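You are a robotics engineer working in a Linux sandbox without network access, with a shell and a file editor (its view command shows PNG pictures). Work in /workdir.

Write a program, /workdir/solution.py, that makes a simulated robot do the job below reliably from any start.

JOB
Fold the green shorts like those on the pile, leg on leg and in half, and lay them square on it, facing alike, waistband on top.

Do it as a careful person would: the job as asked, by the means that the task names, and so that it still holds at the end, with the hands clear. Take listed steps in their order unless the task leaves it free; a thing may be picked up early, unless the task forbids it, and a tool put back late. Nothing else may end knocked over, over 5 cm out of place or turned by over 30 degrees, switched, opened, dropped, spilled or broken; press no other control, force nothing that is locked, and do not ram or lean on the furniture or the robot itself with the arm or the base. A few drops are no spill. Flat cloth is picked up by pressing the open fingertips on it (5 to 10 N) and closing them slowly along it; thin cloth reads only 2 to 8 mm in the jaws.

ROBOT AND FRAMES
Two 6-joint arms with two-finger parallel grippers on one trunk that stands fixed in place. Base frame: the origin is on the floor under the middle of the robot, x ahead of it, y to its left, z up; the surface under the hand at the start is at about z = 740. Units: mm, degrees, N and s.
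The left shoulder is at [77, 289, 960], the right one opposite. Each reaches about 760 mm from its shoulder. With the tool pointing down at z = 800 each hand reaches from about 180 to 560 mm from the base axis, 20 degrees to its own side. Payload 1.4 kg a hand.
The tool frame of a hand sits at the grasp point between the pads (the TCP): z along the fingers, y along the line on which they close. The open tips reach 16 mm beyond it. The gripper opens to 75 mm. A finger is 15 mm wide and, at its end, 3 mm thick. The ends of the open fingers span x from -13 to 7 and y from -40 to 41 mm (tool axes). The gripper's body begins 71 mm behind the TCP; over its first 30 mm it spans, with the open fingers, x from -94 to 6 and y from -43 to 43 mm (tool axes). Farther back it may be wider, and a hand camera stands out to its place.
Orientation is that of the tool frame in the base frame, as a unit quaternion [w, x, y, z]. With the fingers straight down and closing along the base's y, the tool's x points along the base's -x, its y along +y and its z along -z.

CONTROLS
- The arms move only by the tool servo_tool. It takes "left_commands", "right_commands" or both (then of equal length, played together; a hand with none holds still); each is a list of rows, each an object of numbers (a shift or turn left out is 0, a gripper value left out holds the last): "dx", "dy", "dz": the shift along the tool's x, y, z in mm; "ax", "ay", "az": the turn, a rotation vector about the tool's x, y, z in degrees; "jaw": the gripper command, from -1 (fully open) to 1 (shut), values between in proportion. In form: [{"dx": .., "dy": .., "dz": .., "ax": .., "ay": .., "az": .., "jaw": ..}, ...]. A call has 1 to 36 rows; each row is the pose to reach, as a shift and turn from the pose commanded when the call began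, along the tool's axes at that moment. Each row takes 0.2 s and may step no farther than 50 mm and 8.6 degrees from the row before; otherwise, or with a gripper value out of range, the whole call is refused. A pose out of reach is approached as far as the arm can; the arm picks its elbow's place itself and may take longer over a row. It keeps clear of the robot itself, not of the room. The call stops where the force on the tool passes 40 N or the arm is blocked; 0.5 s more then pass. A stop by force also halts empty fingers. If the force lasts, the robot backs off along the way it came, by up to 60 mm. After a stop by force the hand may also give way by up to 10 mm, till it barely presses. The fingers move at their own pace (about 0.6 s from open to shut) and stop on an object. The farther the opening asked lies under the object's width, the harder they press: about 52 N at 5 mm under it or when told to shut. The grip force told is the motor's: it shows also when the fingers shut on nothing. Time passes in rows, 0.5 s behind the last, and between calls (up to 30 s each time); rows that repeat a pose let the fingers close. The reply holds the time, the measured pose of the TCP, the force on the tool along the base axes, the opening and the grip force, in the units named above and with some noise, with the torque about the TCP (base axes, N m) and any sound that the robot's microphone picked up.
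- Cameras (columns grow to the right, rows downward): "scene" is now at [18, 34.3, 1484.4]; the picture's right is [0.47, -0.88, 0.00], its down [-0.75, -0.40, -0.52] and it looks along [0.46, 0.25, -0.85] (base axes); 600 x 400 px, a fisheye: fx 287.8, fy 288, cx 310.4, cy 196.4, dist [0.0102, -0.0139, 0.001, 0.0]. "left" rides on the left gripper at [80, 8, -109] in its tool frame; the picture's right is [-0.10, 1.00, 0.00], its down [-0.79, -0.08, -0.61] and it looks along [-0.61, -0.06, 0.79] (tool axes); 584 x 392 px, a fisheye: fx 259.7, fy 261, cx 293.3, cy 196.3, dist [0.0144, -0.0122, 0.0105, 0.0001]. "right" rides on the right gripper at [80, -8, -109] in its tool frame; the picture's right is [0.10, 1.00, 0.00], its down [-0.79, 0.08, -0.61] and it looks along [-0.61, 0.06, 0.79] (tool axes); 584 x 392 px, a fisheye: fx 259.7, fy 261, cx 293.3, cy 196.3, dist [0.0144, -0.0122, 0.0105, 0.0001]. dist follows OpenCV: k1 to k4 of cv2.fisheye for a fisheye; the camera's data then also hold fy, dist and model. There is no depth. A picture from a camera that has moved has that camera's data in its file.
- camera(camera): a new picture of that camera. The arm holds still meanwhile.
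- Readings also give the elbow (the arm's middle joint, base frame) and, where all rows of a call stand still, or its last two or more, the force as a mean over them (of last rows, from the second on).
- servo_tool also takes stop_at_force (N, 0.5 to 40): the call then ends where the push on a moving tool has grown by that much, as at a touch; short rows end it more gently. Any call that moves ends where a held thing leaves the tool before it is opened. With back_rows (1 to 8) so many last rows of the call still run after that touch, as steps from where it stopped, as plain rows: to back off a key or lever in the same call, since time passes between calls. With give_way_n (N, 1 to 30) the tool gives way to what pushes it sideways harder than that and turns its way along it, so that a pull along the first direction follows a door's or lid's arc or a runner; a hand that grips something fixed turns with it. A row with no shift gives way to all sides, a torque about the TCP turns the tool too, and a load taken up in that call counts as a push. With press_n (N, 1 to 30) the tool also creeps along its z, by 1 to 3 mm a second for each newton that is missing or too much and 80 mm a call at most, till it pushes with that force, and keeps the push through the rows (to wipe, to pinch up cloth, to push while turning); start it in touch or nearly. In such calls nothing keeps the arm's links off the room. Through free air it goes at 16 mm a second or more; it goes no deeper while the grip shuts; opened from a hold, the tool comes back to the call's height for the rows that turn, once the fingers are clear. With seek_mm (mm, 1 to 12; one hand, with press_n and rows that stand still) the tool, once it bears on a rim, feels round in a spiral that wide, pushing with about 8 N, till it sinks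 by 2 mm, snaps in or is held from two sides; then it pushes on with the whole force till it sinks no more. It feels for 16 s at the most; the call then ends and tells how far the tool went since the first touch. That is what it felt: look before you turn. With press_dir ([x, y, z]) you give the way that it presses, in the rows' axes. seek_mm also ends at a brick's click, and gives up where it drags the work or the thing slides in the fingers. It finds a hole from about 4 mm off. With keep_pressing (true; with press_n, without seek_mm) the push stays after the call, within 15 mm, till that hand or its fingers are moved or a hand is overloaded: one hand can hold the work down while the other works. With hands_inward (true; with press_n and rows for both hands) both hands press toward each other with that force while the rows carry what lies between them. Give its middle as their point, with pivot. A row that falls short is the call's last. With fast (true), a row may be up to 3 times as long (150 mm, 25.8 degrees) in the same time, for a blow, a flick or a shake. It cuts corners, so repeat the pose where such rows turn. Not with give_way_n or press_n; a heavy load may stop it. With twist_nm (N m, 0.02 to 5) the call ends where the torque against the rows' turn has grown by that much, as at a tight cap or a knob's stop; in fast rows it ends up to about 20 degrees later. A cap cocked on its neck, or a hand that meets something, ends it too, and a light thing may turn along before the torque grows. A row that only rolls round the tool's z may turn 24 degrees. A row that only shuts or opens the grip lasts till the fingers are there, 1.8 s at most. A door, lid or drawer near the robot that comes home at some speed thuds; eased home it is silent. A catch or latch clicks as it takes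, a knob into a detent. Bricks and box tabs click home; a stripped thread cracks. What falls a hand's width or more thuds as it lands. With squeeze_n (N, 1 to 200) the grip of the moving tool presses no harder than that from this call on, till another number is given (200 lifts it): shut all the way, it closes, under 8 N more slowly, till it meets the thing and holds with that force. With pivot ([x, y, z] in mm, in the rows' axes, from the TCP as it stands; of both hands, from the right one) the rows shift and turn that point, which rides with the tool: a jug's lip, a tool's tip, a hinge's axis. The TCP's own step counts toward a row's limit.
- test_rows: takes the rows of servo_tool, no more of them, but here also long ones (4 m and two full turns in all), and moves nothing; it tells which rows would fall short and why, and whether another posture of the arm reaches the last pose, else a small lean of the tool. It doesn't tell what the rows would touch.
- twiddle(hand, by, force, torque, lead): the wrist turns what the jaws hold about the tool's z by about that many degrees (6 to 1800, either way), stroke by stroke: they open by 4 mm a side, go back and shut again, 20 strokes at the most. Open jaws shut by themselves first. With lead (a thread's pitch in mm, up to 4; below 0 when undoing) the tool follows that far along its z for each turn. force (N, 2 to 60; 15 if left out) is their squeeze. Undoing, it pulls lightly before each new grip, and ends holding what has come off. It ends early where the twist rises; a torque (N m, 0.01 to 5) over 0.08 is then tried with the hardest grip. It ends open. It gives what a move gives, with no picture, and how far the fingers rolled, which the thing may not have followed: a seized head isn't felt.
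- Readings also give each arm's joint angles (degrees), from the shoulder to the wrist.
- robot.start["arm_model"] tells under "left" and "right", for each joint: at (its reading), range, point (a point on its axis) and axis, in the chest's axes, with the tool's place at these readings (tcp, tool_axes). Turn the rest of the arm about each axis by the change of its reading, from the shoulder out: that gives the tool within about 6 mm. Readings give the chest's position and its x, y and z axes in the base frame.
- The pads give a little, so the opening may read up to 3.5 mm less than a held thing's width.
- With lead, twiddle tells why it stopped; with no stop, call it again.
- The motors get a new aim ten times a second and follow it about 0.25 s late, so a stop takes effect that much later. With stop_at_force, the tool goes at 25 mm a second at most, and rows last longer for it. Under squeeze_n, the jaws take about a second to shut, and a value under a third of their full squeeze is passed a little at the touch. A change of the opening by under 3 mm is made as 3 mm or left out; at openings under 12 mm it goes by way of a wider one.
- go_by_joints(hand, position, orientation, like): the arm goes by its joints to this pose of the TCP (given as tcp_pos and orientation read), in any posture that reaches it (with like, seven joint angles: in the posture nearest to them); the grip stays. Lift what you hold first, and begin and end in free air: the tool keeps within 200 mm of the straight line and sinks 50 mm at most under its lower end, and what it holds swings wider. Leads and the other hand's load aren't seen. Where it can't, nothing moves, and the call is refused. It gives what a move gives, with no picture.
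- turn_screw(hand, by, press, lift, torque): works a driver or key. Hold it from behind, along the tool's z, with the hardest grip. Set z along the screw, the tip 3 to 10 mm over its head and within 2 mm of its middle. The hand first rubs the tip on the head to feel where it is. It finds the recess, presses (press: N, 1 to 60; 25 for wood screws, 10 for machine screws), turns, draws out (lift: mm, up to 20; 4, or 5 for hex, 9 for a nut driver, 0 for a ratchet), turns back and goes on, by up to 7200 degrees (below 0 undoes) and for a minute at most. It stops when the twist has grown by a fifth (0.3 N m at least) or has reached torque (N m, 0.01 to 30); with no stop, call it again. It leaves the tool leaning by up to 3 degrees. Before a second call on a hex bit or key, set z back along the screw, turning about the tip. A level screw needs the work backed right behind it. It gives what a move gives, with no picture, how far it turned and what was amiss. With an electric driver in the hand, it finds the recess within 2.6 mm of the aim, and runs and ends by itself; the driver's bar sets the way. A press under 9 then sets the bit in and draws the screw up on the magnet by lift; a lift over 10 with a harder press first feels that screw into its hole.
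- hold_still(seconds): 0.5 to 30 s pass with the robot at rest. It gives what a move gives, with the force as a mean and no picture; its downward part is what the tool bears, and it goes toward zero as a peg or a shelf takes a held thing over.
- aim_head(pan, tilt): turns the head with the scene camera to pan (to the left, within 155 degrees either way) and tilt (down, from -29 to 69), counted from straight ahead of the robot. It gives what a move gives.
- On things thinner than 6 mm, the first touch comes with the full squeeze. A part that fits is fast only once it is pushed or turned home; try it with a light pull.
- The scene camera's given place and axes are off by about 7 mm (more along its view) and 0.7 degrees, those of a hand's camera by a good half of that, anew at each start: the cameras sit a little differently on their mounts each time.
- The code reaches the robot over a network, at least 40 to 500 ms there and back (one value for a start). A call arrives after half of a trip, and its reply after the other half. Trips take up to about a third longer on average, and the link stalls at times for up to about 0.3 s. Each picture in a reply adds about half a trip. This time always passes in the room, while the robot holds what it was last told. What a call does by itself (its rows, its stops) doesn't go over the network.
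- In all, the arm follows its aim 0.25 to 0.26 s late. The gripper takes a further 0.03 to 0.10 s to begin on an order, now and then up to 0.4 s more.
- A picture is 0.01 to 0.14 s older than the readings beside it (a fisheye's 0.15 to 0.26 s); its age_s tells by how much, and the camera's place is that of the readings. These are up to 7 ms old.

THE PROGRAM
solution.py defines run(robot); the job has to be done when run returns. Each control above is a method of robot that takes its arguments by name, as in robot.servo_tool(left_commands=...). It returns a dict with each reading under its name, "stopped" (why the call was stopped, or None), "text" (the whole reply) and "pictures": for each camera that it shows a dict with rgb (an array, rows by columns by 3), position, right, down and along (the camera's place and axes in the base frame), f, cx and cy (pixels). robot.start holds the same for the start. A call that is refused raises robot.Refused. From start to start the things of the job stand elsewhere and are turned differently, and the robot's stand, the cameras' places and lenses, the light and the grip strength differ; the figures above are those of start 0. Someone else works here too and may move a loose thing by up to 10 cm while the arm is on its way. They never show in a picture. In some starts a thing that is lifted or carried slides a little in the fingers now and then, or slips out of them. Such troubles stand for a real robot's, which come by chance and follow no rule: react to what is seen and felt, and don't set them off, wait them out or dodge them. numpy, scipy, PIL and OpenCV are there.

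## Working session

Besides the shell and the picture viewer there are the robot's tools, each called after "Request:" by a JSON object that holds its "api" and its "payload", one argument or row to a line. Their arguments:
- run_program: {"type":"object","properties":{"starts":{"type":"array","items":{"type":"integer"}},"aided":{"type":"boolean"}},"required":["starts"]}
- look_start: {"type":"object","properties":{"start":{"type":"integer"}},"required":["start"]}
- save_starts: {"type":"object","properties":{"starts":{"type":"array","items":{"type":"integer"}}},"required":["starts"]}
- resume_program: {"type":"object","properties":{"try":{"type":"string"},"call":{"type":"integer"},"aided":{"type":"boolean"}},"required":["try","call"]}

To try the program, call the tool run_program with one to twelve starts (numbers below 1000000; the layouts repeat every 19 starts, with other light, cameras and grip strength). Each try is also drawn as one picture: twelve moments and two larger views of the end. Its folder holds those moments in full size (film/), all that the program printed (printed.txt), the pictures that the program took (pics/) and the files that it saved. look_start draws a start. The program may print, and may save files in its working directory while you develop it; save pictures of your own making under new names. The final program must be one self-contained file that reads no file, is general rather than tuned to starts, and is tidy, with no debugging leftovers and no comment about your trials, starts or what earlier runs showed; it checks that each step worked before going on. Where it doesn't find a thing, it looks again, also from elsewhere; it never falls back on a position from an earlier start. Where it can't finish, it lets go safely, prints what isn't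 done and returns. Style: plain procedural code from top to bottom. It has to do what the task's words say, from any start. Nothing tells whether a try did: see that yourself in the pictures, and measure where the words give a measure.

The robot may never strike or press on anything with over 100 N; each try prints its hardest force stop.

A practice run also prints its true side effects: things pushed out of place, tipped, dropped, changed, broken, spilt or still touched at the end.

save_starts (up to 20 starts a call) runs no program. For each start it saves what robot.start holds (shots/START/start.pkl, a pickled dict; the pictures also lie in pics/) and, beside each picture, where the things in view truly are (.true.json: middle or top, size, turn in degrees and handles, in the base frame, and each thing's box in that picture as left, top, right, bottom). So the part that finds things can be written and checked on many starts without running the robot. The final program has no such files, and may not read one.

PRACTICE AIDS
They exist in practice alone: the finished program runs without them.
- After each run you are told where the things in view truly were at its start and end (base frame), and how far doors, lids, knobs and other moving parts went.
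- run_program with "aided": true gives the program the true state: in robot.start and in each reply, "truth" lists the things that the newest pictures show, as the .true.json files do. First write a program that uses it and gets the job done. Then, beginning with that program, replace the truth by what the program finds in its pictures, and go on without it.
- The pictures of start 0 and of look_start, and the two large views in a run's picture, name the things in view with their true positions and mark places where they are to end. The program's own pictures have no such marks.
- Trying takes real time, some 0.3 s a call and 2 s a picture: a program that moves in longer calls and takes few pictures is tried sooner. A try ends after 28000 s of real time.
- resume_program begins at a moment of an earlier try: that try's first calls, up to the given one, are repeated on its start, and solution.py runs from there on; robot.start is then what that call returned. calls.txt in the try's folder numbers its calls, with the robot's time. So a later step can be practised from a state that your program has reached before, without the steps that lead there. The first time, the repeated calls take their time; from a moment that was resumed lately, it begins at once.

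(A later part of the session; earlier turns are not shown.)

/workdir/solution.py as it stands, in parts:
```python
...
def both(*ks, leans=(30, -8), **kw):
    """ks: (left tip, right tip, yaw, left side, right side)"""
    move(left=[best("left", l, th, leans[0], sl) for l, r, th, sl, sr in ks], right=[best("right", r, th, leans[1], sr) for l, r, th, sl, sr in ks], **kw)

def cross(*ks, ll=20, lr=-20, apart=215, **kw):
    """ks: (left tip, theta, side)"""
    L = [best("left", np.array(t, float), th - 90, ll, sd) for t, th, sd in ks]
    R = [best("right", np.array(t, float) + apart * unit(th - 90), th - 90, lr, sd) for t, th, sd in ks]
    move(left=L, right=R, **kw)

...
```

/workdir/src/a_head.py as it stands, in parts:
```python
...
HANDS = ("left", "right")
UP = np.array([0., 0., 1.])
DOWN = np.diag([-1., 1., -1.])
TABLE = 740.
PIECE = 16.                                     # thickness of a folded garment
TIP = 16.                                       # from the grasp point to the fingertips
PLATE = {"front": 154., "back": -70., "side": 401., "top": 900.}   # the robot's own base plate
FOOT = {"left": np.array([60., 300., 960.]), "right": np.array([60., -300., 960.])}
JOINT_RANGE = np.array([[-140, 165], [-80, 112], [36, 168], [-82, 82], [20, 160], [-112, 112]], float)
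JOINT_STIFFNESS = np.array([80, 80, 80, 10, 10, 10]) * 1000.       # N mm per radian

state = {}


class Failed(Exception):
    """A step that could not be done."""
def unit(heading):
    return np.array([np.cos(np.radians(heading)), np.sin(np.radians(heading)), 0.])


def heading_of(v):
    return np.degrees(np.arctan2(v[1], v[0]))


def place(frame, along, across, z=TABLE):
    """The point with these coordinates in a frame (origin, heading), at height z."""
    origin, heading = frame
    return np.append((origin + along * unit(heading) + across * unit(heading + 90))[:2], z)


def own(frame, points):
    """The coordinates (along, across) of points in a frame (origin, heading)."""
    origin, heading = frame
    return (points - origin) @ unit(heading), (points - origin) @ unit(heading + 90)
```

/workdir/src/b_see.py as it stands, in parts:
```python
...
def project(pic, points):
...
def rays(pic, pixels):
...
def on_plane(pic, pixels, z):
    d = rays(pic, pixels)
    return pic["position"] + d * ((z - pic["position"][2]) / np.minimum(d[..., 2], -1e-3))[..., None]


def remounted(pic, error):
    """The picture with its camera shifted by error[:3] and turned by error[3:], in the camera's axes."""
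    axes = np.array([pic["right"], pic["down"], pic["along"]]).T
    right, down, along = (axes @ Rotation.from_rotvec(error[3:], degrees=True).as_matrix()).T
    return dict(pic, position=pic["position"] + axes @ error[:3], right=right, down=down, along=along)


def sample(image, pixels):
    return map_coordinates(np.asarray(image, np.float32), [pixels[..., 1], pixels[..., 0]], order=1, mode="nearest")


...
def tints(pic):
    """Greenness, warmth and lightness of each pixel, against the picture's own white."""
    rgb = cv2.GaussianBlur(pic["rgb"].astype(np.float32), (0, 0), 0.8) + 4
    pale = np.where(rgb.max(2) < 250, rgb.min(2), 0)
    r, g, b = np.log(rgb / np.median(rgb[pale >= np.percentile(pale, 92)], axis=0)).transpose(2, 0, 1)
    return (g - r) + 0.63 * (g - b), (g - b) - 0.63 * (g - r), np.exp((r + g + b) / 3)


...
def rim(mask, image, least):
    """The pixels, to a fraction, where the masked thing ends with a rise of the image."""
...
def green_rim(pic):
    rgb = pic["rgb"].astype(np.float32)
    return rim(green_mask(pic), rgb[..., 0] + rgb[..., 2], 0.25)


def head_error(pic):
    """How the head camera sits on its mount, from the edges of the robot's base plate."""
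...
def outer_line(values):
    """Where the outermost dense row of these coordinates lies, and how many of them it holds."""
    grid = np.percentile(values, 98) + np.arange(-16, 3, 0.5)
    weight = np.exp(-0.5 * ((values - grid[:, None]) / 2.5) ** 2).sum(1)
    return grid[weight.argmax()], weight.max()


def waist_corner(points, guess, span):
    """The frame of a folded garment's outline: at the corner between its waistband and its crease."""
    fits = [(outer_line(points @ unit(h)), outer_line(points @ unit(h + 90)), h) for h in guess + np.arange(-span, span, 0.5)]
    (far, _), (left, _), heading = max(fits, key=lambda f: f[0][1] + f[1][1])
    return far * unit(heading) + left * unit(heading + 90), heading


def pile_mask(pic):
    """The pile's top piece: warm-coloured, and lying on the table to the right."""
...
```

View /workdir/dev/a.png

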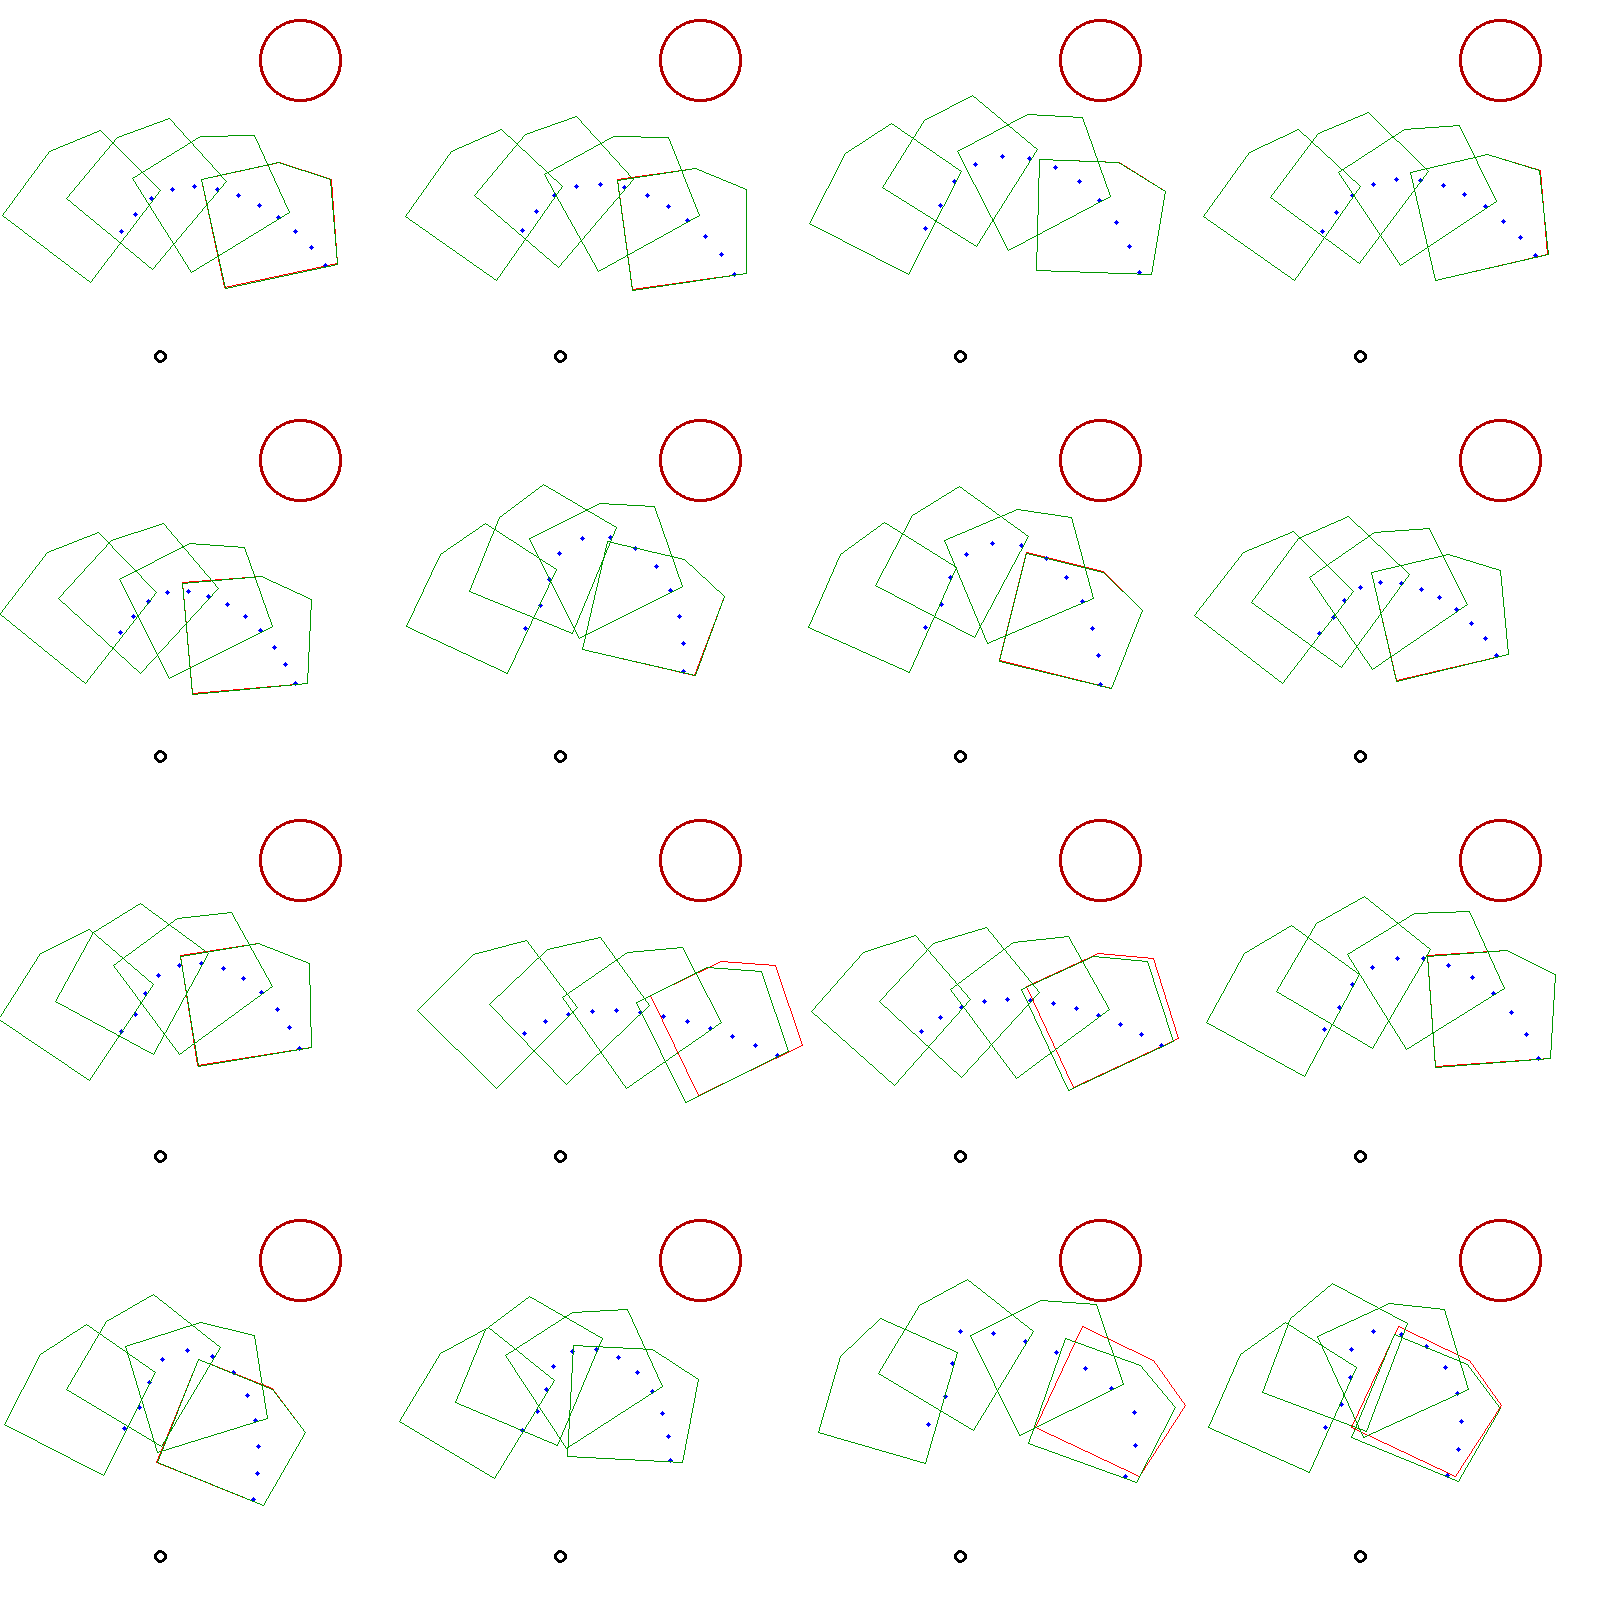

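```bash
cd /workdir; cat > src/c_move.py <<'E'

# ---------------------------------------------------------------- arms

def tool(yaw, lean=0., side=0.):
    """Fingers down and closing across the heading yaw, tipped toward it by lean and to its left by side."""
    angles = np.stack(np.broadcast_arrays(yaw, -np.asarray(lean), side), -1)
    return Rotation.from_euler("ZYX", angles, degrees=True).as_matrix() @ DOWN


def arm(hand, tips, turns):
    """For each pose of the fingertips: joint angles (nan out of reach), points on the joints' axes, and the axes."""
    x, z = turns[..., 0], turns[..., 2]
    wrist = tips - (166.3 + TIP) * z - 44 * x
    azimuth = np.arctan2(*(wrist - FOOT[hand]).T[1::-1])
    out = np.stack([np.cos(azimuth), np.sin(azimuth), 0 * azimuth], 1)
    hinge = np.cross(UP, out)
    pitch = np.arctan2((z * out).sum(1), -z[:, 2])
    link = np.sin(pitch)[:, None] * out - np.cos(pitch)[:, None] * UP
    shoulder, knuckle = FOOT[hand] + 20 * out, wrist - 74 * link
    far, high = ((knuckle - shoulder) * out).sum(1), (knuckle - shoulder)[:, 2]
    span, upper, fore = np.hypot(far, high), 264., 252.24
    with np.errstate(invalid="ignore"):
        q2 = np.pi / 2 - np.arctan2(high, far) - np.arccos((upper ** 2 + span ** 2 - fore ** 2) / (2 * upper * span))
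        q3 = np.radians(193.76) - np.arccos((upper ** 2 + fore ** 2 - span ** 2) / (2 * upper * fore))
    elbow = shoulder + upper * (np.sin(q2)[:, None] * out + np.cos(q2)[:, None] * UP)
    swivel = np.cross(hinge, link)
    angles = [azimuth * (-1 if hand == "left" else 1), q2, q3, np.pi - pitch - q2 - q3,
              np.pi / 2 + np.arcsin(np.clip((z * hinge).sum(1), -1, 1)),
              -np.arctan2((x * np.cross(z, swivel)).sum(1), (x * swivel).sum(1))]
    return (np.degrees(np.stack(angles, 1)), np.stack([FOOT[hand] + 0 * out, shoulder, elbow, knuckle, wrist, wrist], 1),
            np.stack([UP + 0 * out, hinge, hinge, hinge, swivel, z], 1))


def reach(hand, tip, yaw, lean=0., side=0., free=(25, 60, 30)):
    """The pose (fingertips, orientation) in reach and clear of the plate and table that is nearest to the one asked."""
    grid = np.stack(np.meshgrid(*[np.linspace(-f, f, 2 * int(f / 2.5) + 1) for f in free]), -1).reshape(-1, 3)
    turns = tool(*(grid + [yaw, lean, side]).T)
    tip = np.asarray(tip, float)
    angles = arm(hand, tip, turns)[0]
    fault = np.nan_to_num(np.maximum(JOINT_RANGE[:, 0] - angles, angles - JOINT_RANGE[:, 1]), nan=300).clip(0).sum(1)
    for part, room in (((80, 0, -125), 50), ((-44, 0, -116), 70), ((-44, 0, -186), 60)):
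        x, y, z = (tip + turns @ np.array(part, float)).T
        outside = np.stack([x - PLATE["front"] + 4, abs(y) - PLATE["side"] - 14, abs(z - PLATE["top"] + 38) - 33], 1)
        fault += (room - np.linalg.norm(outside.clip(0), axis=1)).clip(0) + (TABLE + 38 - z).clip(0)
    return tip, turns[np.argmin(10 * fault + ((grid / np.maximum(free, 1)) ** 2).sum(1))]


def raised(pose, height):
    return pose[0] + height * UP, pose[1]


def pushing(hand, pose, force):
    """The command with which the soft arm pushes down with this force when it rests at the pose."""
    tip, turn = pose
    _, (points,), (axes,) = arm(hand, tip, turn[None])
    give = np.nan_to_num((axes * np.cross(tip - points, -force * UP)).sum(1)) / JOINT_STIFFNESS
    return tip + give @ np.nan_to_num(np.cross(axes, tip - points)), Rotation.from_rotvec(give @ axes).as_matrix() @ turn


def read(hand):
    """The measured pose of a hand's fingertips."""
    w, x, y, z = state["reading"][hand + "_orientation"]
    turn = Rotation.from_quat([x, y, z, w]).as_matrix()
    return np.array(state["reading"][hand + "_tcp_pos"]) + TIP * turn[:, 2], turn


def holds(hand):
    return 1.5 < state["reading"][hand + "_width"] < 25


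def move(ways, step=30., jaw=None, **options):
    """Takes the hands together through their lists of poses. Returns whether they got through."""
    ways = {hand: [state["aim"][hand], *way] for hand, way in ways.items()}
    poses = {hand: [] for hand in ways}
    for legs in zip(*[zip(way, way[1:]) for way in ways.values()]):
        turns = [Rotation.from_matrix(a[1].T @ b[1]).as_rotvec() for a, b in legs]
        count = int(max(1, *[np.ceil(np.linalg.norm(b[0] - a[0]) / step) for a, b in legs],
                        *[np.ceil(np.degrees(np.linalg.norm(turn)) / 7) for turn in turns]))
        for hand, (a, b), turn in zip(ways, legs, turns):
            poses[hand] += [(a[0] + f * (b[0] - a[0]), a[1] @ Rotation.from_rotvec(f * turn).as_matrix())
                            for f in np.arange(1, count + 1) / count]
    while any(poses.values()):
        commands = {}
        for hand in ways:
            tip0, turn0 = state["aim"][hand]
            rows = commands[hand + "_commands"] = []
            for tip, turn in poses[hand][:36]:
                shift = turn0.T @ (tip - TIP * turn[:, 2] - tip0 + TIP * turn0[:, 2])
                twist = Rotation.from_matrix(turn0.T @ turn).as_rotvec(degrees=True)
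                rows.append(dict(zip(("dx", "dy", "dz", "ax", "ay", "az"), map(float, [*shift, *twist]))))
                if jaw is not None:
                    rows[-1]["jaw"] = float(1 - 2 * jaw / 75)
        reply = state["reading"] = state["robot"].servo_tool(**commands, **options)
        if reply["stopped"] or "out of reach" in reply["text"]:
            state["aim"].update({hand: read(hand) for hand in ways})
            return False
        for hand in ways:
            state["aim"][hand], poses[hand] = poses[hand][:36][-1], poses[hand][36:]
    return True


def set_jaws(hands, opening):
    move({hand: [state["aim"][hand]] for hand in hands}, jaw=opening, squeeze_n=45)


def go(hand, pose):
    """Takes an empty hand through free air to a pose."""
    tip, turn = pose
    x, y, z, w = Rotation.from_matrix(turn).as_quat().tolist()
    state["reading"] = state["robot"].go_by_joints(hand=hand, position=(tip - TIP * turn[:, 2]).tolist(), orientation=[w, x, y, z],
                                                   like=list(state["reading"][hand + "_joint angles"]))
    state["aim"][hand] = pose
    if state["reading"]["stopped"]:
        state["aim"][hand] = read(hand)
        raise Failed(f"the {hand} arm was stopped on its way: {state['reading']['stopped']}")


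def park(*hands):
    """Swings the hands out of the head camera's view."""
    for hand in hands:
        s = 1 if hand == "left" else -1
        go(hand, (np.array([90., s * 590, 1000.]), tool(s * 75.)))


def look(camera):
    return remounted(state["robot"].camera(camera=camera)["pictures"][camera], state["mount"][camera])


def press(poses, opening, force=9):
    """Presses open fingertips on the cloth and rolls each hand till both tips bear. Returns the levelled poses."""
    poses = dict(poses)
    stride, last = dict.fromkeys(poses, 3.), dict.fromkeys(poses, 0.)
    for _ in range(5):
        move({hand: [pushing(hand, pose, force)] for hand, pose in poses.items()}, step=15, jaw=opening)
        level = True
        for hand, (tip, turn) in poses.items():
            moment = read(hand)[1][:, 0] @ state["reading"][hand + "_moment"]
            share = np.clip(moment / (max(state["reading"][hand + "_force"][2], 4) * opening / 2000), -1, 1)
            if abs(share) > 0.5 and stride[hand] > 1:
                stride[hand] /= 2 if share * last[hand] < 0 else 1
                poses[hand] = tip, turn @ Rotation.from_euler("x", share * stride[hand], degrees=True).as_matrix()
                level, last[hand] = False, share
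        if level:
            break
    return poses


def pinch(poses, opening, miss_of, within, force=9):
    """Pinches up the cloth at the poses; miss_of(hand) tells by how much pressed fingertips miss their spot."""
    poses = dict(poses)
    for attempt in range(4):
        move({hand: [(tip + [0, 0, 30] + 12 * unit(heading_of(tip - FOOT[hand]) + 90), turn), (tip + 25 * UP, turn)]
              for hand, (tip, turn) in poses.items()}, step=45, jaw=opening)
        poses = press(poses, opening, force)
        misses = {hand: miss_of(hand) for hand in poses}
        if attempt == 3 or max(map(np.linalg.norm, misses.values())) < within:
            break
        move({hand: [pose, raised(pose, 35)] for hand, pose in poses.items()}, step=45)
        poses = {hand: (tip + misses[hand], turn) for hand, (tip, turn) in poses.items()}
    set_jaws(poses, 0)
    move({hand: [pose] for hand, pose in poses.items()})
    return all(map(holds, poses))


def let_go(sweeps):
    """Opens the hands, which lie on a fold, and draws each out of it along its sweep and up."""
    set_jaws(sweeps, 36)
    aims = {hand: state["aim"][hand] for hand in sweeps}
    move({hand: [(tip + sweeps[hand], turn), (tip + sweeps[hand] + 90 * UP, turn)] for hand, (tip, turn) in aims.items()})
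E
cat >> src/b_see.py <<'E'


def box_of(points, guess, span):
    """The frame at the middle of a folded garment's outline, with its length and width."""
    def straightness(heading):
        return sum(outer_line(points @ unit(heading + side))[1] for side in (0, 90, 180))
    heading = max(guess + np.arange(-span, span, 0.5), key=straightness)
    far, left, near = (outer_line(points @ unit(heading + side))[0] for side in (0, 90, 180))
    right = np.percentile(points @ unit(heading - 90), 99)
    return ((far - near) / 2 * unit(heading) + (left - right) / 2 * unit(heading + 90), heading), far + near, left + right


def leg_gap(points, frame, along):
    """The middle and width of the gap between the legs at this level; no width where none is seen."""
    a, c = own(frame, points)
    c = np.sort(c[(abs(a - along) < 15) & (abs(c) < 70)])
    if len(c) < 6:
        return 0., 0.
    split = (c[1] + c[-2]) / 2
    left, right = np.median(c[c >= split]), np.median(c[c <= split])
    return (left + right) / 2, left - right


def open_shorts(pic):
    """Shorts that lie open: their frame at the middle of the waist, length, width, and the gap between the legs."""
    points = on_plane(pic, green_rim(pic), TABLE + 6)
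    if len(points) < 150:
        return None
    heading = 0.
    for _ in range(2):
        left, right = (points[np.argmax(points @ unit(heading + side))] for side in (40, -40))
        heading = heading_of(left - right) - 90
    frame = (left + right) / 2, heading
    along, across = own(frame, points)
    length = -np.percentile(along[abs(across) < 130], 5)
    middle, gap = leg_gap(points, frame, HEM_GRIP - length)
    if not (350 < length < 650 and 280 < np.linalg.norm(left - right) < 520 and abs(heading) < 35):
        return None
    return {"frame": frame, "length": length, "width": np.ptp(across), "gap": gap,
            "hem": place(frame, HEM_GRIP - length, middle), "waist": place(frame, -WAIST_GRIP, 0)}


def seam_offset(pic, frame):
    """How far to the left of the frame's origin the dark centre seam runs, or None."""
    along, across = np.meshgrid(np.arange(-60., -12.), np.arange(-40, 40.1, 0.5), indexing="ij")
    grey = np.log(cv2.GaussianBlur(pic["rgb"].mean(2), (0, 0), 1.) + 4)
    best = (0., None)
    for slant in np.arange(-0.3, 0.31, 0.03):
        points = frame[0] + along[..., None] * unit(frame[1]) + (across + slant * along)[..., None] * unit(frame[1] + 90)
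        profile = sample(grey, project(pic, points)).mean(0)
        depth = np.minimum(profile[:-12], profile[12:]) - profile[6:-6]
        best = max(best, (depth.max(), across[0, 6 + depth.argmax()]), key=lambda b: b[0])
    return best[1] if best[0] > 0.025 else None


def hand_error(pic, pose):
    """How a hand's camera sits on its mount, from where it sees the tips of the open fingers."""
    tip, turn = pose
    light = tints(pic)[2]
    seen, expected = [], []
    for side in (-39.7, 39.7):
        x, y = np.meshgrid(np.arange(28, -25, -0.5), side + np.arange(-15, 15, 0.25), indexing="ij")
        pixels = project(pic, tip + np.stack([x, y, 0 * x], -1) @ turn.T)
        shade = sample(light, pixels)
        dark = shade < (np.percentile(shade, 3) + np.percentile(shade[:15], 20)) / 2
        row = min(np.argmax(dark.sum(1) >= 8) + 2, len(dark) - 1)
        if row < 5 or not 6 <= dark[row].sum() <= 40:
            return None
        seen.append(pixels[row][dark[row]].mean(0))
        expected.append(tip + turn @ [4.3, side, 0])
    fit = least_squares(lambda e: np.append((project(remounted(pic, e), expected) - seen) / 0.8, e / [3, 3, 5, 0.3, 0.3, 0.3]), np.zeros(6))
    return fit.x if fit.cost < 12 else None


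def tip_error(pic, tip, outline):
    """How far the fingertips truly lie from their reading: fits the hand's view of the cloth to the head's outline of it."""
    sights = rays(pic, green_rim(pic))
    sights = sights[sights[:, 2] < -0.4][::3]
    if len(sights) < 40:
        return None
    joined = np.linalg.norm(np.diff(outline, axis=0), axis=1) < 10
    edge = cKDTree(np.linspace(outline[:-1][joined], outline[1:][joined], 6, endpoint=False).reshape(-1, 3))

    def distances(error):
        turn = Rotation.from_rotvec(error[3:], degrees=True).as_matrix()
        eye, d = tip + error[:3] + turn @ (pic["position"] - tip), sights @ turn.T
        return edge.query(eye + d * ((outline[0, 2] - eye[2]) / d[:, 2])[:, None])[0] * sights[:, 2] ** 2

    error = np.zeros(6)
    for scale in (10, 4, 1.5):
        error = least_squares(lambda e: np.append(np.sqrt(np.log1p((distances(e) / scale) ** 2)) * 0.5, e / [10, 10, 5, 3, 3, 3]),
                              error, x_scale=[3, 3, 3, 1, 1, 1], max_nfev=25).x
    return error if np.median(distances(error)) < 2.5 else None
E
cat > src/d_steps.py <<'E'

# ---------------------------------------------------------------- the job

def find(measure, name):
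    """Measures something in the head camera's picture; where that fails, looks again with the head turned."""
    found = measure(look("scene"))
    if found is None:
        for pan, tilt in ((-20, 60), (20, 60), (0, 66)):
            state["reading"] = state["robot"].aim_head(pan=pan, tilt=tilt)
            found = measure(look("scene"))
            if found is not None:
                break
        state["reading"] = state["robot"].aim_head(pan=0, tilt=58)
    if found is None:
        raise Failed(f"{name} could not be made out")
    return found


def pile_in(pic):
    rgb = pic["rgb"].astype(np.float32)
    points = on_plane(pic, rim(pile_mask(pic), rgb[..., 2] - rgb[..., 0], 0.25), TABLE + PIECE + 2)
    if len(points) < 100:
        return None
    frame, length, width = box_of(points, 0, 45)
    return {"frame": frame, "length": length, "width": width} if 200 < length < 350 and 230 < width < 400 else None


def leg_on_leg_in(pic):
    points = on_plane(pic, green_rim(pic), TABLE + 13)
    if len(points) < 100:
        return None
    frame = waist_corner(points[points[:, 0] > points[:, 0].max() - 300], 8, 25)
    along, across = own(frame, points)
    return {"frame": frame, "outline": points, "length": -np.percentile(along, 5), "width": -np.percentile(across[along < -380], 1)}


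def get_ready():
    state["reading"] = state["robot"].aim_head(pan=0, tilt=58)
    park(*HANDS)
    state["mount"]["scene"] = head_error(look("scene"))


def shift_needed(shorts):
    """The shift that brings the hem clear of the plate and the waist within the left arm's reach."""
    return np.array([262 - shorts["hem"][0], np.clip(shorts["waist"][1], 45, 110) - shorts["waist"][1], 0])


def close_legs():
    """Slides the shorts within reach by their legs, and the legs together so that one hand can take both."""
    for _ in range(3):
        shorts = find(open_shorts, "the open shorts")
        if np.linalg.norm(shift_needed(shorts)) < 20 and shorts["gap"] < 24:
            return shorts
        heading = shorts["frame"][1]
        sides = {"left": 1, "right": -1}
        tips = {hand: place(shorts["frame"], 70 - shorts["length"], s * (shorts["gap"] / 2 + 135), TABLE + 2) for hand, s in sides.items()}
        turns = {}
        for hand, tip in tips.items():
            turns[hand] = reach(hand, tip + shift_needed(shorts), 0, free=(40, 45, 0))[1]
            go(hand, (tip + 90 * UP, turns[hand]))
            if not state["mount"][hand].any() and state["reading"][hand + "_width"] > 74:
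                error = hand_error(look(hand), read(hand))
                state["mount"][hand] = np.zeros(6) if error is None else error
        set_jaws(HANDS, 0)
        now = open_shorts(look("scene"))
        if now is not None and np.linalg.norm(now["hem"] - shorts["hem"]) < 25:
            move({hand: [(tips[hand] + 25 * UP, turns[hand]), pushing(hand, (tips[hand], turns[hand]), 5)] for hand in HANDS}, step=25)
            for _ in range(7):
                shift, excess = shift_needed(now), now["gap"] - 13
                if np.linalg.norm(shift) < 10 and excess < 5:
                    break
                for hand, s in sides.items():
                    tips[hand] = tips[hand] + shift - s * 0.45 * max(excess, 0) * unit(heading + 90)
                move({hand: [pushing(hand, (tips[hand], turns[hand]), 5)] for hand in HANDS}, step=25)
                now = open_shorts(look("scene"))
                if now is None:
                    break
            rests = {hand: (read(hand)[0], turns[hand]) for hand in HANDS}
            move({hand: [rest, raised(rest, 90)] for hand, rest in rests.items()})
        set_jaws(HANDS, 75)
        park(*HANDS)
    raise Failed("the legs could not be laid side by side")


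def check_grips(hands, what):
    if not all(map(holds, hands)):
        raise Failed(f"the shorts slipped from the fingers {what}")


def fold_leg_on_leg(shorts):
    """Lifts the shorts by their centre line, at the hem and the waist, and lays them down to the left."""
    heading = shorts["frame"][1]

    def gap_miss(hand):
        pic, tip = look(hand), read(hand)[0]
        return leg_gap(on_plane(pic, green_rim(pic), tip[2]), (tip, heading), -10)[0] * unit(heading + 90)

    def seam_miss(hand):
        return (seam_offset(look(hand), (read(hand)[0], heading)) or 0.) * unit(heading + 90)

    hem = reach("right", shorts["hem"] + 2 * UP, heading, free=(12, 50, 0))
    go("right", raised(hem, 80))
    if not pinch({"right": hem}, 72, gap_miss, 3):
        raise Failed("the hem could not be pinched up")
    hem = read("right")[0] * [1, 1, 0]
    move({"right": [reach("right", hem + (TABLE + 45) * UP, heading, -5, 38)]}, step=45)

    waist = reach("left", shorts["waist"] + 2 * UP, heading, free=(12, 50, 0))
    go("left", reach("left", (500, 300, 860), heading, 20))
    move({"left": [raised(waist, 60)]}, step=45)
    if not pinch({"left": waist}, 50, seam_miss, 3):
        raise Failed("the waist could not be pinched up")
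    waist = read("left")[0] * [1, 1, 0]
    span = np.linalg.norm(waist - hem) - 10

    def carry(stations, step):
        """Each station: the waist's grip, the centre line's heading, the hem's height, and how both hands tip sideways."""
        ways = {"left": [], "right": []}
        for tip, line, height, left_side, right_side in stations:
            ways["left"].append(reach("left", tip, min(line, 12), 30, left_side))
            ways["right"].append(reach("right", place((np.array(tip), line), -span, 0, height), min(line, 12), -8, right_side))
        move(ways, step)

    line, top = heading_of(waist - hem), np.array([622., 22., 0.])
    carry([(waist + 800 * UP - 6 * unit(line), line, 830, 0, 38),
           (0.7 * waist + 0.3 * top + 900 * UP, 0.7 * line + 4, 930, 0, 35),
           (top + 990 * UP, 13, 1035, 0, 25)], 35)
    check_grips(HANDS, "as they were lifted")
    carry([((620, 27, 960), 14, 1025, -30, 15), ((620, 55, 920), 14, 1005, -35, 15), ((620, 148, 895), 15, 975, -35, 15),
           ((620, 222, 835), 11.5, 865, -35, 15), ((618, 305, 765), 10, 765, -30, 15)], 25)
    set_jaws(HANDS, 36)
    waist, hem = (state["aim"][hand][0] + 33 * unit(100) for hand in HANDS)
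    move({"left": [reach("left", waist, 9, 30, -25), reach("left", waist + 85 * UP, 9, 30, -10)],
          "right": [reach("right", hem, 9, -8, 15), reach("right", hem + 85 * UP + 10 * unit(-80), 9, -8, 20)]}, step=25)
    park(*HANDS)


def spread_legs(width):
    """Holds the seat and swings the legs back out till the garment is this wide."""
    for attempt in range(3):
        folded = find(leg_on_leg_in, "the shorts, folded leg on leg")
        frame, lack = folded["frame"], width - folded["width"]
        if abs(lack) < 10 or attempt == 2:
            return folded
        hold = reach("left", place(frame, -225, -60, TABLE + 3), frame[1] - 90, 8, free=(12, 50, 0))
        tip, turn = reach("right", place(frame, 72 - folded["length"], 70 - folded["width"], TABLE + 3), 20, 0, 8, free=(40, 45, 20))
        go("left", raised(hold, 80))
        go("right", (tip + 80 * UP, turn))
        move({"left": [raised(hold, 35)]}, jaw=70)
        move({"right": [(tip + 35 * UP, turn)]}, jaw=0)
        move({"left": [pushing("left", hold, 9)], "right": [pushing("right", (tip, turn), 5)]}, step=20)
        way, far = np.sign(lack) * unit(frame[1] - 75), 10 + abs(lack) / 1.6
        start, aim = read("right")[0], tip + 12 * way
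        for _ in range(4):
            left_to_go = far - (read("right")[0] - start) @ way
            if left_to_go < 3:
                break
            aim = aim + left_to_go * way
            move({"right": [pushing("right", (aim, turn), 5)]}, step=15)
        rest = read("right")[0], turn
        move({"right": [rest, raised(rest, 90)]})
        move({"left": [hold, raised(hold, 90)]})
        park("right", "left")


def fold_in_half(folded, length):
    """Lifts the shorts along the fold line and lays them down toward the robot, waistband on top.

    The right hand keeps its hold on the fold.
    """
    frame, heading = folded["frame"], folded["frame"][1]
    along, across = own(frame, folded["outline"])
    edges = across[abs(along + length) < 25]
    spots = {"left": place(frame, -length, np.percentile(edges, 80) - 28, TABLE + 5),
             "right": place(frame, -length, np.percentile(edges, 20) + 34, TABLE + 3)}
    poses, errors = {}, {}
    for hand, lean in (("left", 18), ("right", -18)):
        pose = reach(hand, spots[hand], heading - 90, lean, free=(12, 50, 0))
        go(hand, raised(pose, 110))
        move({hand: [raised(pose, 80)]}, jaw=70)
        error = tip_error(look(hand), read(hand)[0], folded["outline"])
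        errors[hand] = np.zeros(3) if error is None else error[:3]
        poses[hand] = pose[0] - errors[hand] * [1, 1, 0], pose[1]

    def miss(hand):
        look(hand)
        off = spots[hand] - read(hand)[0] - errors[hand]
        return off @ unit(heading) * unit(heading) + 0.6 * off @ unit(heading + 90) * unit(heading + 90)

    if not pinch(poses, 70, miss, 4.5):
        raise Failed("the fold could not be pinched up")
    left, right = (read(hand)[0] * [1, 1, 0] for hand in HANDS)
    span = np.linalg.norm(left - right)

    def carry(stations, step):
        """Each station: the left grip, the garment's heading, the hands' tip sideways, their leans and their slack."""
        ways = {"left": [], "right": []}
        for tip, line, side, left_lean, right_lean, pull in stations:
            ways["left"].append(reach("left", tip, line - 90, left_lean, side))
            ways["right"].append(reach("right", np.array(tip) + (span + pull) * unit(line - 90), line - 90, right_lean, side))
        move(ways, step)

    line = heading_of(left - right) - 90
    carry([(left + 830 * UP, line, 0, 18, -15, 5), (left + [0, -8, 930], line + 1, 0, 16, -8, 10),
           (left + [30, -28, 1040], line + 4, 15, 14, 0, 15), ((570, 150, 1045), 18, 35, 12, 6, 18)], 35)
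    check_grips(HANDS, "as they were lifted")
    carry([((560, 147, 1015), 18, 35, 12, 6, 18), ((495, 126, 945), 18, 35, 12, 6, 18), ((375, 87, 888), 18, 30, 12, 6, 18),
           ((315, 67, 830), 18, 20, 18, -3, 18), ((250, 47, 768), 18, 10, 18, -3, 18)], 25)
    let_go({"left": 22 * unit(198) + 8 * unit(108)})
    park("left")
    check_grips(["right"], "as they were laid down")


def bundle_in(pic, guess, z):
    """The folded shorts' frame at the corner between their crease and their fold, and their length."""
    points = on_plane(pic, green_rim(pic), z)
    if len(points) < 80:
        return None
    frame = waist_corner(points, guess, 25)
    along, across = own(frame, points)
    fold = along[(across < -25) & (across > -130) & (along < -150)]
    if len(fold) < 8:
        return None
    return (place(frame, np.median(fold), 0, 0), frame[1]), -np.median(fold)


def tow_path(tip, heading, steering, distance):
    """Where the grip and the heading go when the bundle trails a grip that is pulled off its diagonal by these angles."""
    path, stride = [], distance / len(steering) / 3
    for angle in steering:
        for _ in range(3):
            tip = tip + stride * unit(heading + TOW_DIAGONAL + angle)
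            heading = heading + np.degrees(stride * np.sin(np.radians(angle)) / TOW_ARM)
        path.append((tip, heading))
    return path


def tow_plan(tip, heading, goal, goal_heading):
    """The path that brings the grip to its goal with the bundle turned right, steering least at the end."""
    count = int(np.clip(np.linalg.norm(goal - tip) / 30, 1, 14))
    farthest = max(560, np.linalg.norm((goal - FOOT["right"])[:2]))

    def misfit(v):
        path = tow_path(tip, heading, v[:-1], v[-1])
        beyond = [max(0, np.linalg.norm((p - FOOT["right"])[:2]) - farthest) for p, _ in path]
        middle = place(path[-1], 130, 100) - place((goal, goal_heading), 130, 100)
        return [*middle[:2], 2.5 * (path[-1][1] - goal_heading), *v[:-1] * np.linspace(0.03, 0.1, count), *np.diff(v[:-1]) * 0.04, *beyond]

    v = least_squares(misfit, [*np.zeros(count), np.linalg.norm(goal - tip) + 1], x_scale=[10] * count + [50],
                      bounds=([-55] * count + [0], [58] * count + [2000])).x
    return tow_path(tip, heading, v[:-1], v[-1]), v[-1]


def lay_on_pile(pile, width):
    """Draws the folded shorts by their corner onto the pile, steering by the head camera."""
    heading, left_to_go, length, lag = 18., 1000., None, np.zeros(3)
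    for _ in range(14):
        z = TABLE + 8 + 2 * PIECE * np.clip(1.1 - left_to_go / 200, 0, 1)
        frame, seen_length = find(lambda pic: bundle_in(pic, heading, z), "the folded shorts")
        length = length or seen_length
        tip = read("right")[0] * [1, 1, 0]
        corner = place(pile["frame"], -length / 2, width / 2, 0), pile["frame"][1]
        path, distance = tow_plan(tip, frame[1], place(corner, *own(frame, tip), 0), corner[1])
        if distance < 7:
            break
        count = int(np.ceil(len(path) / 4))
        way = []
        for i, (point, heading) in enumerate(path[:count]):
            left_to_go = distance * (1 - (i + 1) / len(path))
            height = TABLE + 2 * PIECE + 25 + 35 * np.clip(left_to_go / 120, 0, 1)
            way.append(reach("right", point + height * UP + lag, heading - 90, 0, 25))
        move({"right": way})
        check_grips(["right"], "on their way to the pile")
        lag = np.clip(state["aim"]["right"][0] - read("right")[0], -20, 20)
    move({"right": [reach("right", state["aim"]["right"][0], heading - 90, 0, 12)]})
    let_go({"right": 22 * unit(heading + 180)})
    park("right")


def run(robot):
    state.update(robot=robot, reading=robot.start, aim={}, mount={camera: np.zeros(6) for camera in (*HANDS, "scene")})
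    try:
        get_ready()
        fold_leg_on_leg(close_legs())
        folded = spread_legs(308)
        pile = find(pile_in, "the pile")
        fold_in_half(folded, pile["length"] + 4)
        lay_on_pile(pile, 310)
        look("scene")
    except (Failed, robot.Refused) as trouble:
        print("Not done:", trouble)
E
python3 - <<'E'
s=open('/workdir/src/a_head.py').read()
s=s.replace('''
state = {}
''','''HEM_GRIP, WAIST_GRIP = 52., 55.                 # how far inside the hem and the waist the centre line is pinched
TOW_DIAGONAL, TOW_ARM = -132., 220.             # a towed bundle trails its corner at this angle and distance

state = {}
''')
open('/workdir/src/a_head.py','w').write(s)
E
cat > dev/tail.py <<'E'

# ---- development logging
import pickle as _pk, time as _tm
np.set_printoptions(suppress=True, precision=1, linewidth=200)
_LOG = []
_MARKS = {}
_CALLS = [0]

class _Spy:
    def __init__(self, robot):
        self._r = robot; self.start = robot.start; self.Refused = robot.Refused; self.truth = {}
    def __getattr__(self, name):
        def call(**k):
            t = _tm.time()
            try:
                r = getattr(self._r, name)(**k)
            except self._r.Refused as e:
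                print("   REFUSED", name, e); raise
            _CALLS[0] += 1
            if name == "camera":
                cam = k["camera"]
                _LOG.append(dict(n=_CALLS[0], stage=state.get("stage"), cam=cam, pic=r["pictures"][cam], truth=r.get("truth"), mount=state["mount"][cam].copy(),
                                 reading={a: b for a, b in state["reading"].items() if a not in ("pictures", "text", "truth", "arm_model")}))
                msg = ""
                for x in r.get("truth") or []:
                    d = {a: np.array(b).round().astype(int).tolist() for a, b in x.items() if a in ("own_corners", "neck", "top_z", "centre", "yaw")}
                    if self.truth.get(x["name"]) != d: msg += f"\n        TRUTH {x['name']} {d}"
                    self.truth[x["name"]] = d
                print(f"{_CALLS[0]:4d} look#{len(_LOG)-1} {cam}{msg}")
                with open("log.pkl", "ab") as f: _pk.dump(_LOG[-1], f)
            elif name != "aim_head":
                hs = [h for h in HANDS if h + "_commands" in k or k.get("hand") == h]
                old, state["reading"] = state["reading"], r
                out = []
                for h in hs:
                    p, R = read(h)
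                    e = Rotation.from_matrix(R @ DOWN).as_euler("ZYX", degrees=True) * [1, -1, 1]
                    out.append(f"{h[0].upper()} {p.round().astype(int)} {e.round().astype(int)} F={np.round(r[h+'_force']).astype(int)} M={R[:,0] @ r[h+'_moment']:.2f} w={r[h+'_width']} g={r[h+'_grip_force']:.0f}")
                state["reading"] = old
                odd = [l for l in r["text"].split("\n") if l and not l.startswith(("left_", "right_", "clock", "chest", "head"))]
                print(f"{_CALLS[0]:4d} {name[:5]} t={r['clock']} [{_tm.time()-t:.0f}s]", " | ".join(out), r["stopped"] or "", ("TEXT " + " ".join(odd)[:300]) if odd else "")
            return r
        return call

def _short(v):
    if isinstance(v, dict): return {k: _short(x) for k, x in v.items() if k not in ("outline", "rgb")}
    if isinstance(v, (tuple, list)): return [_short(x) for x in v]
    if isinstance(v, np.ndarray) and v.size > 9: return "."
    if isinstance(v, (np.ndarray, float, np.floating)): return np.round(v, 1).tolist()
    return v

def _trace(name, stage=False):
    f = globals()[name]
    def g(*a, **k):
        if stage:
            state["stage"] = name
            _MARKS[_CALLS[0]] = (name, _pk.dumps(([x for x in a if not callable(x)], {k: v for k, v in state.items() if k not in ("robot", "reading")})))
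            _pk.dump(_MARKS, open("marks.pkl", "wb"))
            print("=====", name, "after call", _CALLS[0])
        r = f(*a, **k)
        if name == "tow_plan": print("      plan from", _short(a), "dist", round(r[1]), "end", _short(r[0][-1]))
        elif not stage: print("     ", name, _short(r))
        return r
    globals()[name] = g

for _n in STAGES: _trace(_n, True)
for _n in TRACED: _trace(_n)
_run = run

def run(robot):
    spy = _Spy(robot)
    if RESUME is None:
        return _run(spy)
    _CALLS[0] = RESUME[0]
    args, saved = _pk.loads(RESUME[1])
    state.update(saved, robot=spy, reading=robot.start)
    if "left_tcp_pos" not in robot.start:
        state["reading"] = spy.hold_still(seconds=0.5)
    try:
        resumed(*args)
    except (Failed, robot.Refused) as trouble:
        print("Not done:", trouble)
E
cat > dev/build.py <<'E'
# build.py [final | RUN CALL EXP] : builds solution.py
import sys,glob,pickle,re
src=''.join(open(f).read() for f in sorted(glob.glob('src/*.py')))
if sys.argv[1:2]!=['final']:
    stages=[n for n in ('get_ready','close_legs','fold_leg_on_leg','spread_legs','fold_in_half','lay_on_pile','check_result','nudge') if f'def {n}(' in src]
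    traced=[n for n in ('head_error','hand_error','open_shorts','leg_gap','seam_offset','leg_on_leg_in','pile_in','tip_error','bundle_in','tow_plan','pile_shift','misfit_on') if f'def {n}(' in src]
    src+=f'\nSTAGES={stages}\nTRACED={traced}\nRESUME=None\n'
    if len(sys.argv)==2:
        src+=open(f'dev/{sys.argv[1]}.py').read()
    if len(sys.argv)>3:
        m=pickle.load(open(f'runs/{sys.argv[1]}/marks.pkl','rb'))[int(sys.argv[2])]
        print('resume before',m[0])
        src+=f'RESUME=({sys.argv[2]},{m[1]!r})\n'+open(f'dev/{sys.argv[3]}.py').read()
    src+=open('dev/tail.py').read()
open('solution.py','w').write(src)
compile(src,'solution.py','exec')
E
cat > dev/p3.py <<'E'
import pickle,glob,time
exec(''.join(open(f).read() for f in sorted(glob.glob('src/*.py'))))
np.set_printoptions(suppress=True,precision=1,linewidth=200)
def get(run,k):
    r=pickle.load(open(f'runs/{run}_start0/log.pkl','rb'))[k]; state['reading']=r.get('reading'); return list(r['pictures'].values())[0],r
st=pickle.load(open('runs/008_start1/log.pkl','rb'))
for s in (1,2,3,5,7,8,9,10,11,12,13,14):
    L=pickle.load(open(f'runs/008_start{s}/log.pkl','rb')); pic=L['p0_58_scene']['pictures']['scene']; pic=remounted(pic,head_error(pic))
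    T={t['name']:t for x in L.values() for t in x['truth']}; C=np.array(T['green shorts']['own_corners']); o=open_shorts(pic); p=pile_in(pic); t=T.get('folded beige shorts')
    print(s,(o['frame'][0]-(C[2]+C[3])/2)[:2],round(o['frame'][1]-heading_of(C[2]+C[3]-C[0]-C[1]),1),round(o['length']),round(o['width']),round(o['gap']),round(own(o['frame'],o['hem'])[1],1),'| pile',round(p['length']),round(p['width']),
      t and (np.array(own((np.array(t['centre']),p['frame'][1]),p['frame'][0])),round(p['frame'][1]-((t['yaw']+180)%180-90),1)))
for h in HANDS:
    for s in range(19):
        st=pickle.load(open(f'shots/{s}/start.pkl','rb')); state['reading']=st
        e=hand_error(st['pictures'][h],read(h))
        if s==0: state.setdefault('m',{})[h]=e
        print(e if e is None else e[:3],end=' ')
    print()
M=state['m']
pic,_=get('013','closed_scene'); he=head_error(pic); print(he); print(open_shorts(remounted(pic,he)))
for run,k in (('014','hover_right'),('015','hem0_right'),('013','hem0_right')):
    pic,_=get(run,k); pic=remounted(pic,M['right']); tip=read('right')[0]; print(k,tip,leg_gap(on_plane(pic,green_rim(pic),min(tip[2],748)),(tip,-2),-10))
for run in ('016','020','028'):
    pic,_=get(run,'w0_left'); tip=read('left')[0]; tip[2]=min(tip[2],751); print(run,seam_offset(remounted(pic,M['left']),(tip,-2)))
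for run in ('024','029'):
    pic,r=get(run,'d_scene'); f=leg_on_leg_in(remounted(pic,he)); print(run,f['frame'],f['length'],f['width'])
for run,k in (('029','a_left'),('030','x0_left'),('030','x0_right')):
    h=k.split('_')[1]; pic,_=get(run,k); t=time.time(); print(k,read(h)[0],tip_error(remounted(pic,M[h]),read(h)[0],f['outline']),round(time.time()-t,2))
for k,g,z in (('s',18,748),('t0',45,748),('t1',60,748),('t2',40,748),('t3',10,767),('t4',10,778)):
    pic,r=get('033',k+'_scene'); b=bundle_in(remounted(pic,he),g,z); t=[t for t in r['truth'] if t['name'][0]=='g'][0]
    print(k,b,'grip',b and np.array(own(b[0],read('right')[0])),'neck',b and np.array(own(b[0],np.array(t['neck']))),'true th',round(heading_of(np.array(t['own_corners'][2])-t['neck'])+90,1))
E
python3 dev/p3.py
```

```text
1 [-2.   0.4] -1.2 482 629 59 -7.0 | pile 270 299 (array([1.4, 6.5]), np.float64(0.5))
2 [0.7 4. ] 0.2 481 629 58 -1.1 | pile 271 302 (array([2.6, 3.6]), np.float64(0.5))
3 [5.4 1.3] -0.4 487 632 57 -4.2 | pile 272 303 (array([3.8, 3. ]), np.float64(0.5))
5 [6.3 2.2] -0.7 485 629 58 -6.4 | pile 271 302 (array([2.1, 4.7]), np.float64(0.0))
7 [-2.3  0.9] -0.5 482 628 58 -4.2 | pile 270 299 (array([0.2, 6.7]), np.float64(0.0))
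8 [7.1 2.2] -0.8 488 632 59 -9.9 | pile 272 302 (array([2.8, 2. ]), np.float64(0.5))
9 [1.6 0.3] -0.7 483 630 58 -5.2 | pile 272 300 (array([1.7, 5.9]), np.float64(0.5))
10 [4.1 4.1] -0.1 485 631 58 -2.4 | pile 273 301 (array([2.5, 4.6]), np.float64(0.5))
11 [5.5 2.1] -0.5 486 632 59 -6.6 | pile 273 301 (array([3.8, 1.9]), np.float64(1.0))
12 [2.4 2.4] -0.4 484 630 58 -4.8 | pile 270 301 None
13 [-0.1  1. ] -0.5 482 630 59 -6.0 | pile 270 303 (array([0.3, 3.6]), np.float64(0.0))
14 [1.7 1.9] -0.8 484 629 58 -7.0 | pile 271 301 (array([2.6, 4.4]), np.float64(0.0))
[-1.1 -0.2  4. ] [ 5.  -1.2 -4.1] [ 1.5 -0.7  5.3] [-1.1 -4.  -3.4] [-3.  -2.7 -0.9] [ 0.2  2.3 -7.5] [-0.4  0.7  3.9] [ 0.2 -3.9 -6.3] [  2.    1.6 -11.3] [ 4.9  1.  -6.2] [ 4.6 -0.9 -1. ] [6.2 0.2 5. ] [-2.   2.3 -2.5] [-0.3  2.3 -0.4] [-1.1  1.2  2.8] [-1.4 -5.5  1.3] [ 2.4 -2.   3.4] [-0.7  2.7  7.8] [-2.7  2.6  8.4] 
[ 2.2 -1.1 -2.2] [ 6.6 -1.7 -2. ] [1.1 2.4 2.4] [-2.3  1.7 -0.6] [-0.5 -2.9  0.8] [-0.3  3.1  1. ] [ 2.8  2.4 11.7] [-0.8 -0.7 -1.9] None [-4.2 -1.1  1.2] [-0.1  0.6  2. ] [ 3.3 -2.5 -5. ] [-1.9 -1.5 -4.8] [3.1 1.5 1.2] [ 0.8 -0.3 -4.6] None [ 2.3 -1.6  5.5] [-0.7  1.6 -2.3] [ 0.6  1.6 -3.3] 
[ 4.9 10.1  7.8 -0.7  0.5  0.3]
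{'frame': (array([696.3,  25.3, 746. ]), np.float64(-2.118237442547013)), 'length': np.float64(481.0358994390332), 'width': np.float64(559.773465328227), 'gap': np.float64(9.773259915470614), 'hem': array([267.4,  36.5, 740. ]), 'waist': array([641.3,  27.3, 740. ])}
hover_right [247.5  37.6 770.9] (np.float64(6.744081839788247), np.float64(7.933471407718504))
hem0_right [256.4  39.9 746.1] (np.float64(2.7184138990502444), np.float64(8.790620159025336))
hem0_right [248.   35.6 748.1] (np.float64(6.989315136850658), np.float64(7.29038750530255))
016 -15.5
020 -4.0
028 0.5
024 (array([659.2, 306.4,   0. ]), np.float64(4.5)) 482.56885415754573 288.6710930842603
029 (array([654.1, 311.8,   0. ]), np.float64(7.0)) 474.02517806164576 307.3465360163665
a_left [427.  224.9 742.6] [-0.8 -4.8  4.  -1.4  3.   0.1] 0.1
x0_left [384.4 249.1 743.7] [  2.7 -12.8  -5.1   3.6  -0.8  -1.1] 0.1
x0_right [393.9  35.1 750.4] [ 6.1 -5.1  1.5  0.9  1.3 -4.8] 0.08
s ((array([229. ,  68.9,   0. ]), np.float64(19.5)), np.float64(291.5564060847845)) grip [  16.7 -248.4] neck [284.9  -4.2] true th 19.7
t0 ((array([ 225.8, -164.3,    0. ]), np.float64(49.5)), np.float64(288.5668183573615)) grip [  26.5 -239.3] neck [284.2  -7.4] true th 49.0
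t1 ((array([ 278.6, -361.2,    0. ]), np.float64(60.5)), np.float64(290.9720242417422)) grip [  25.9 -241.7] neck [287.2  -5.7] true th 60.3
t2 ((array([ 302.1, -395.1,    0. ]), np.float64(40.0)), np.float64(284.91958796333665)) grip [   6.1 -255. ] neck [284.7  -9. ] true th 37.3
t3 ((array([ 292.4, -376.9,    0. ]), np.float64(6.5)), np.float64(267.5874149775939)) grip [  11.7 -269.5] neck [277.8  -4.5] true th 7.3
t4 ((array([ 253.8, -433.2,    0. ]), np.float64(11.5)), np.float64(276.9822163897267)) grip [   1.2 -268.8] neck [284.2 -13.7] true th 9.9
```

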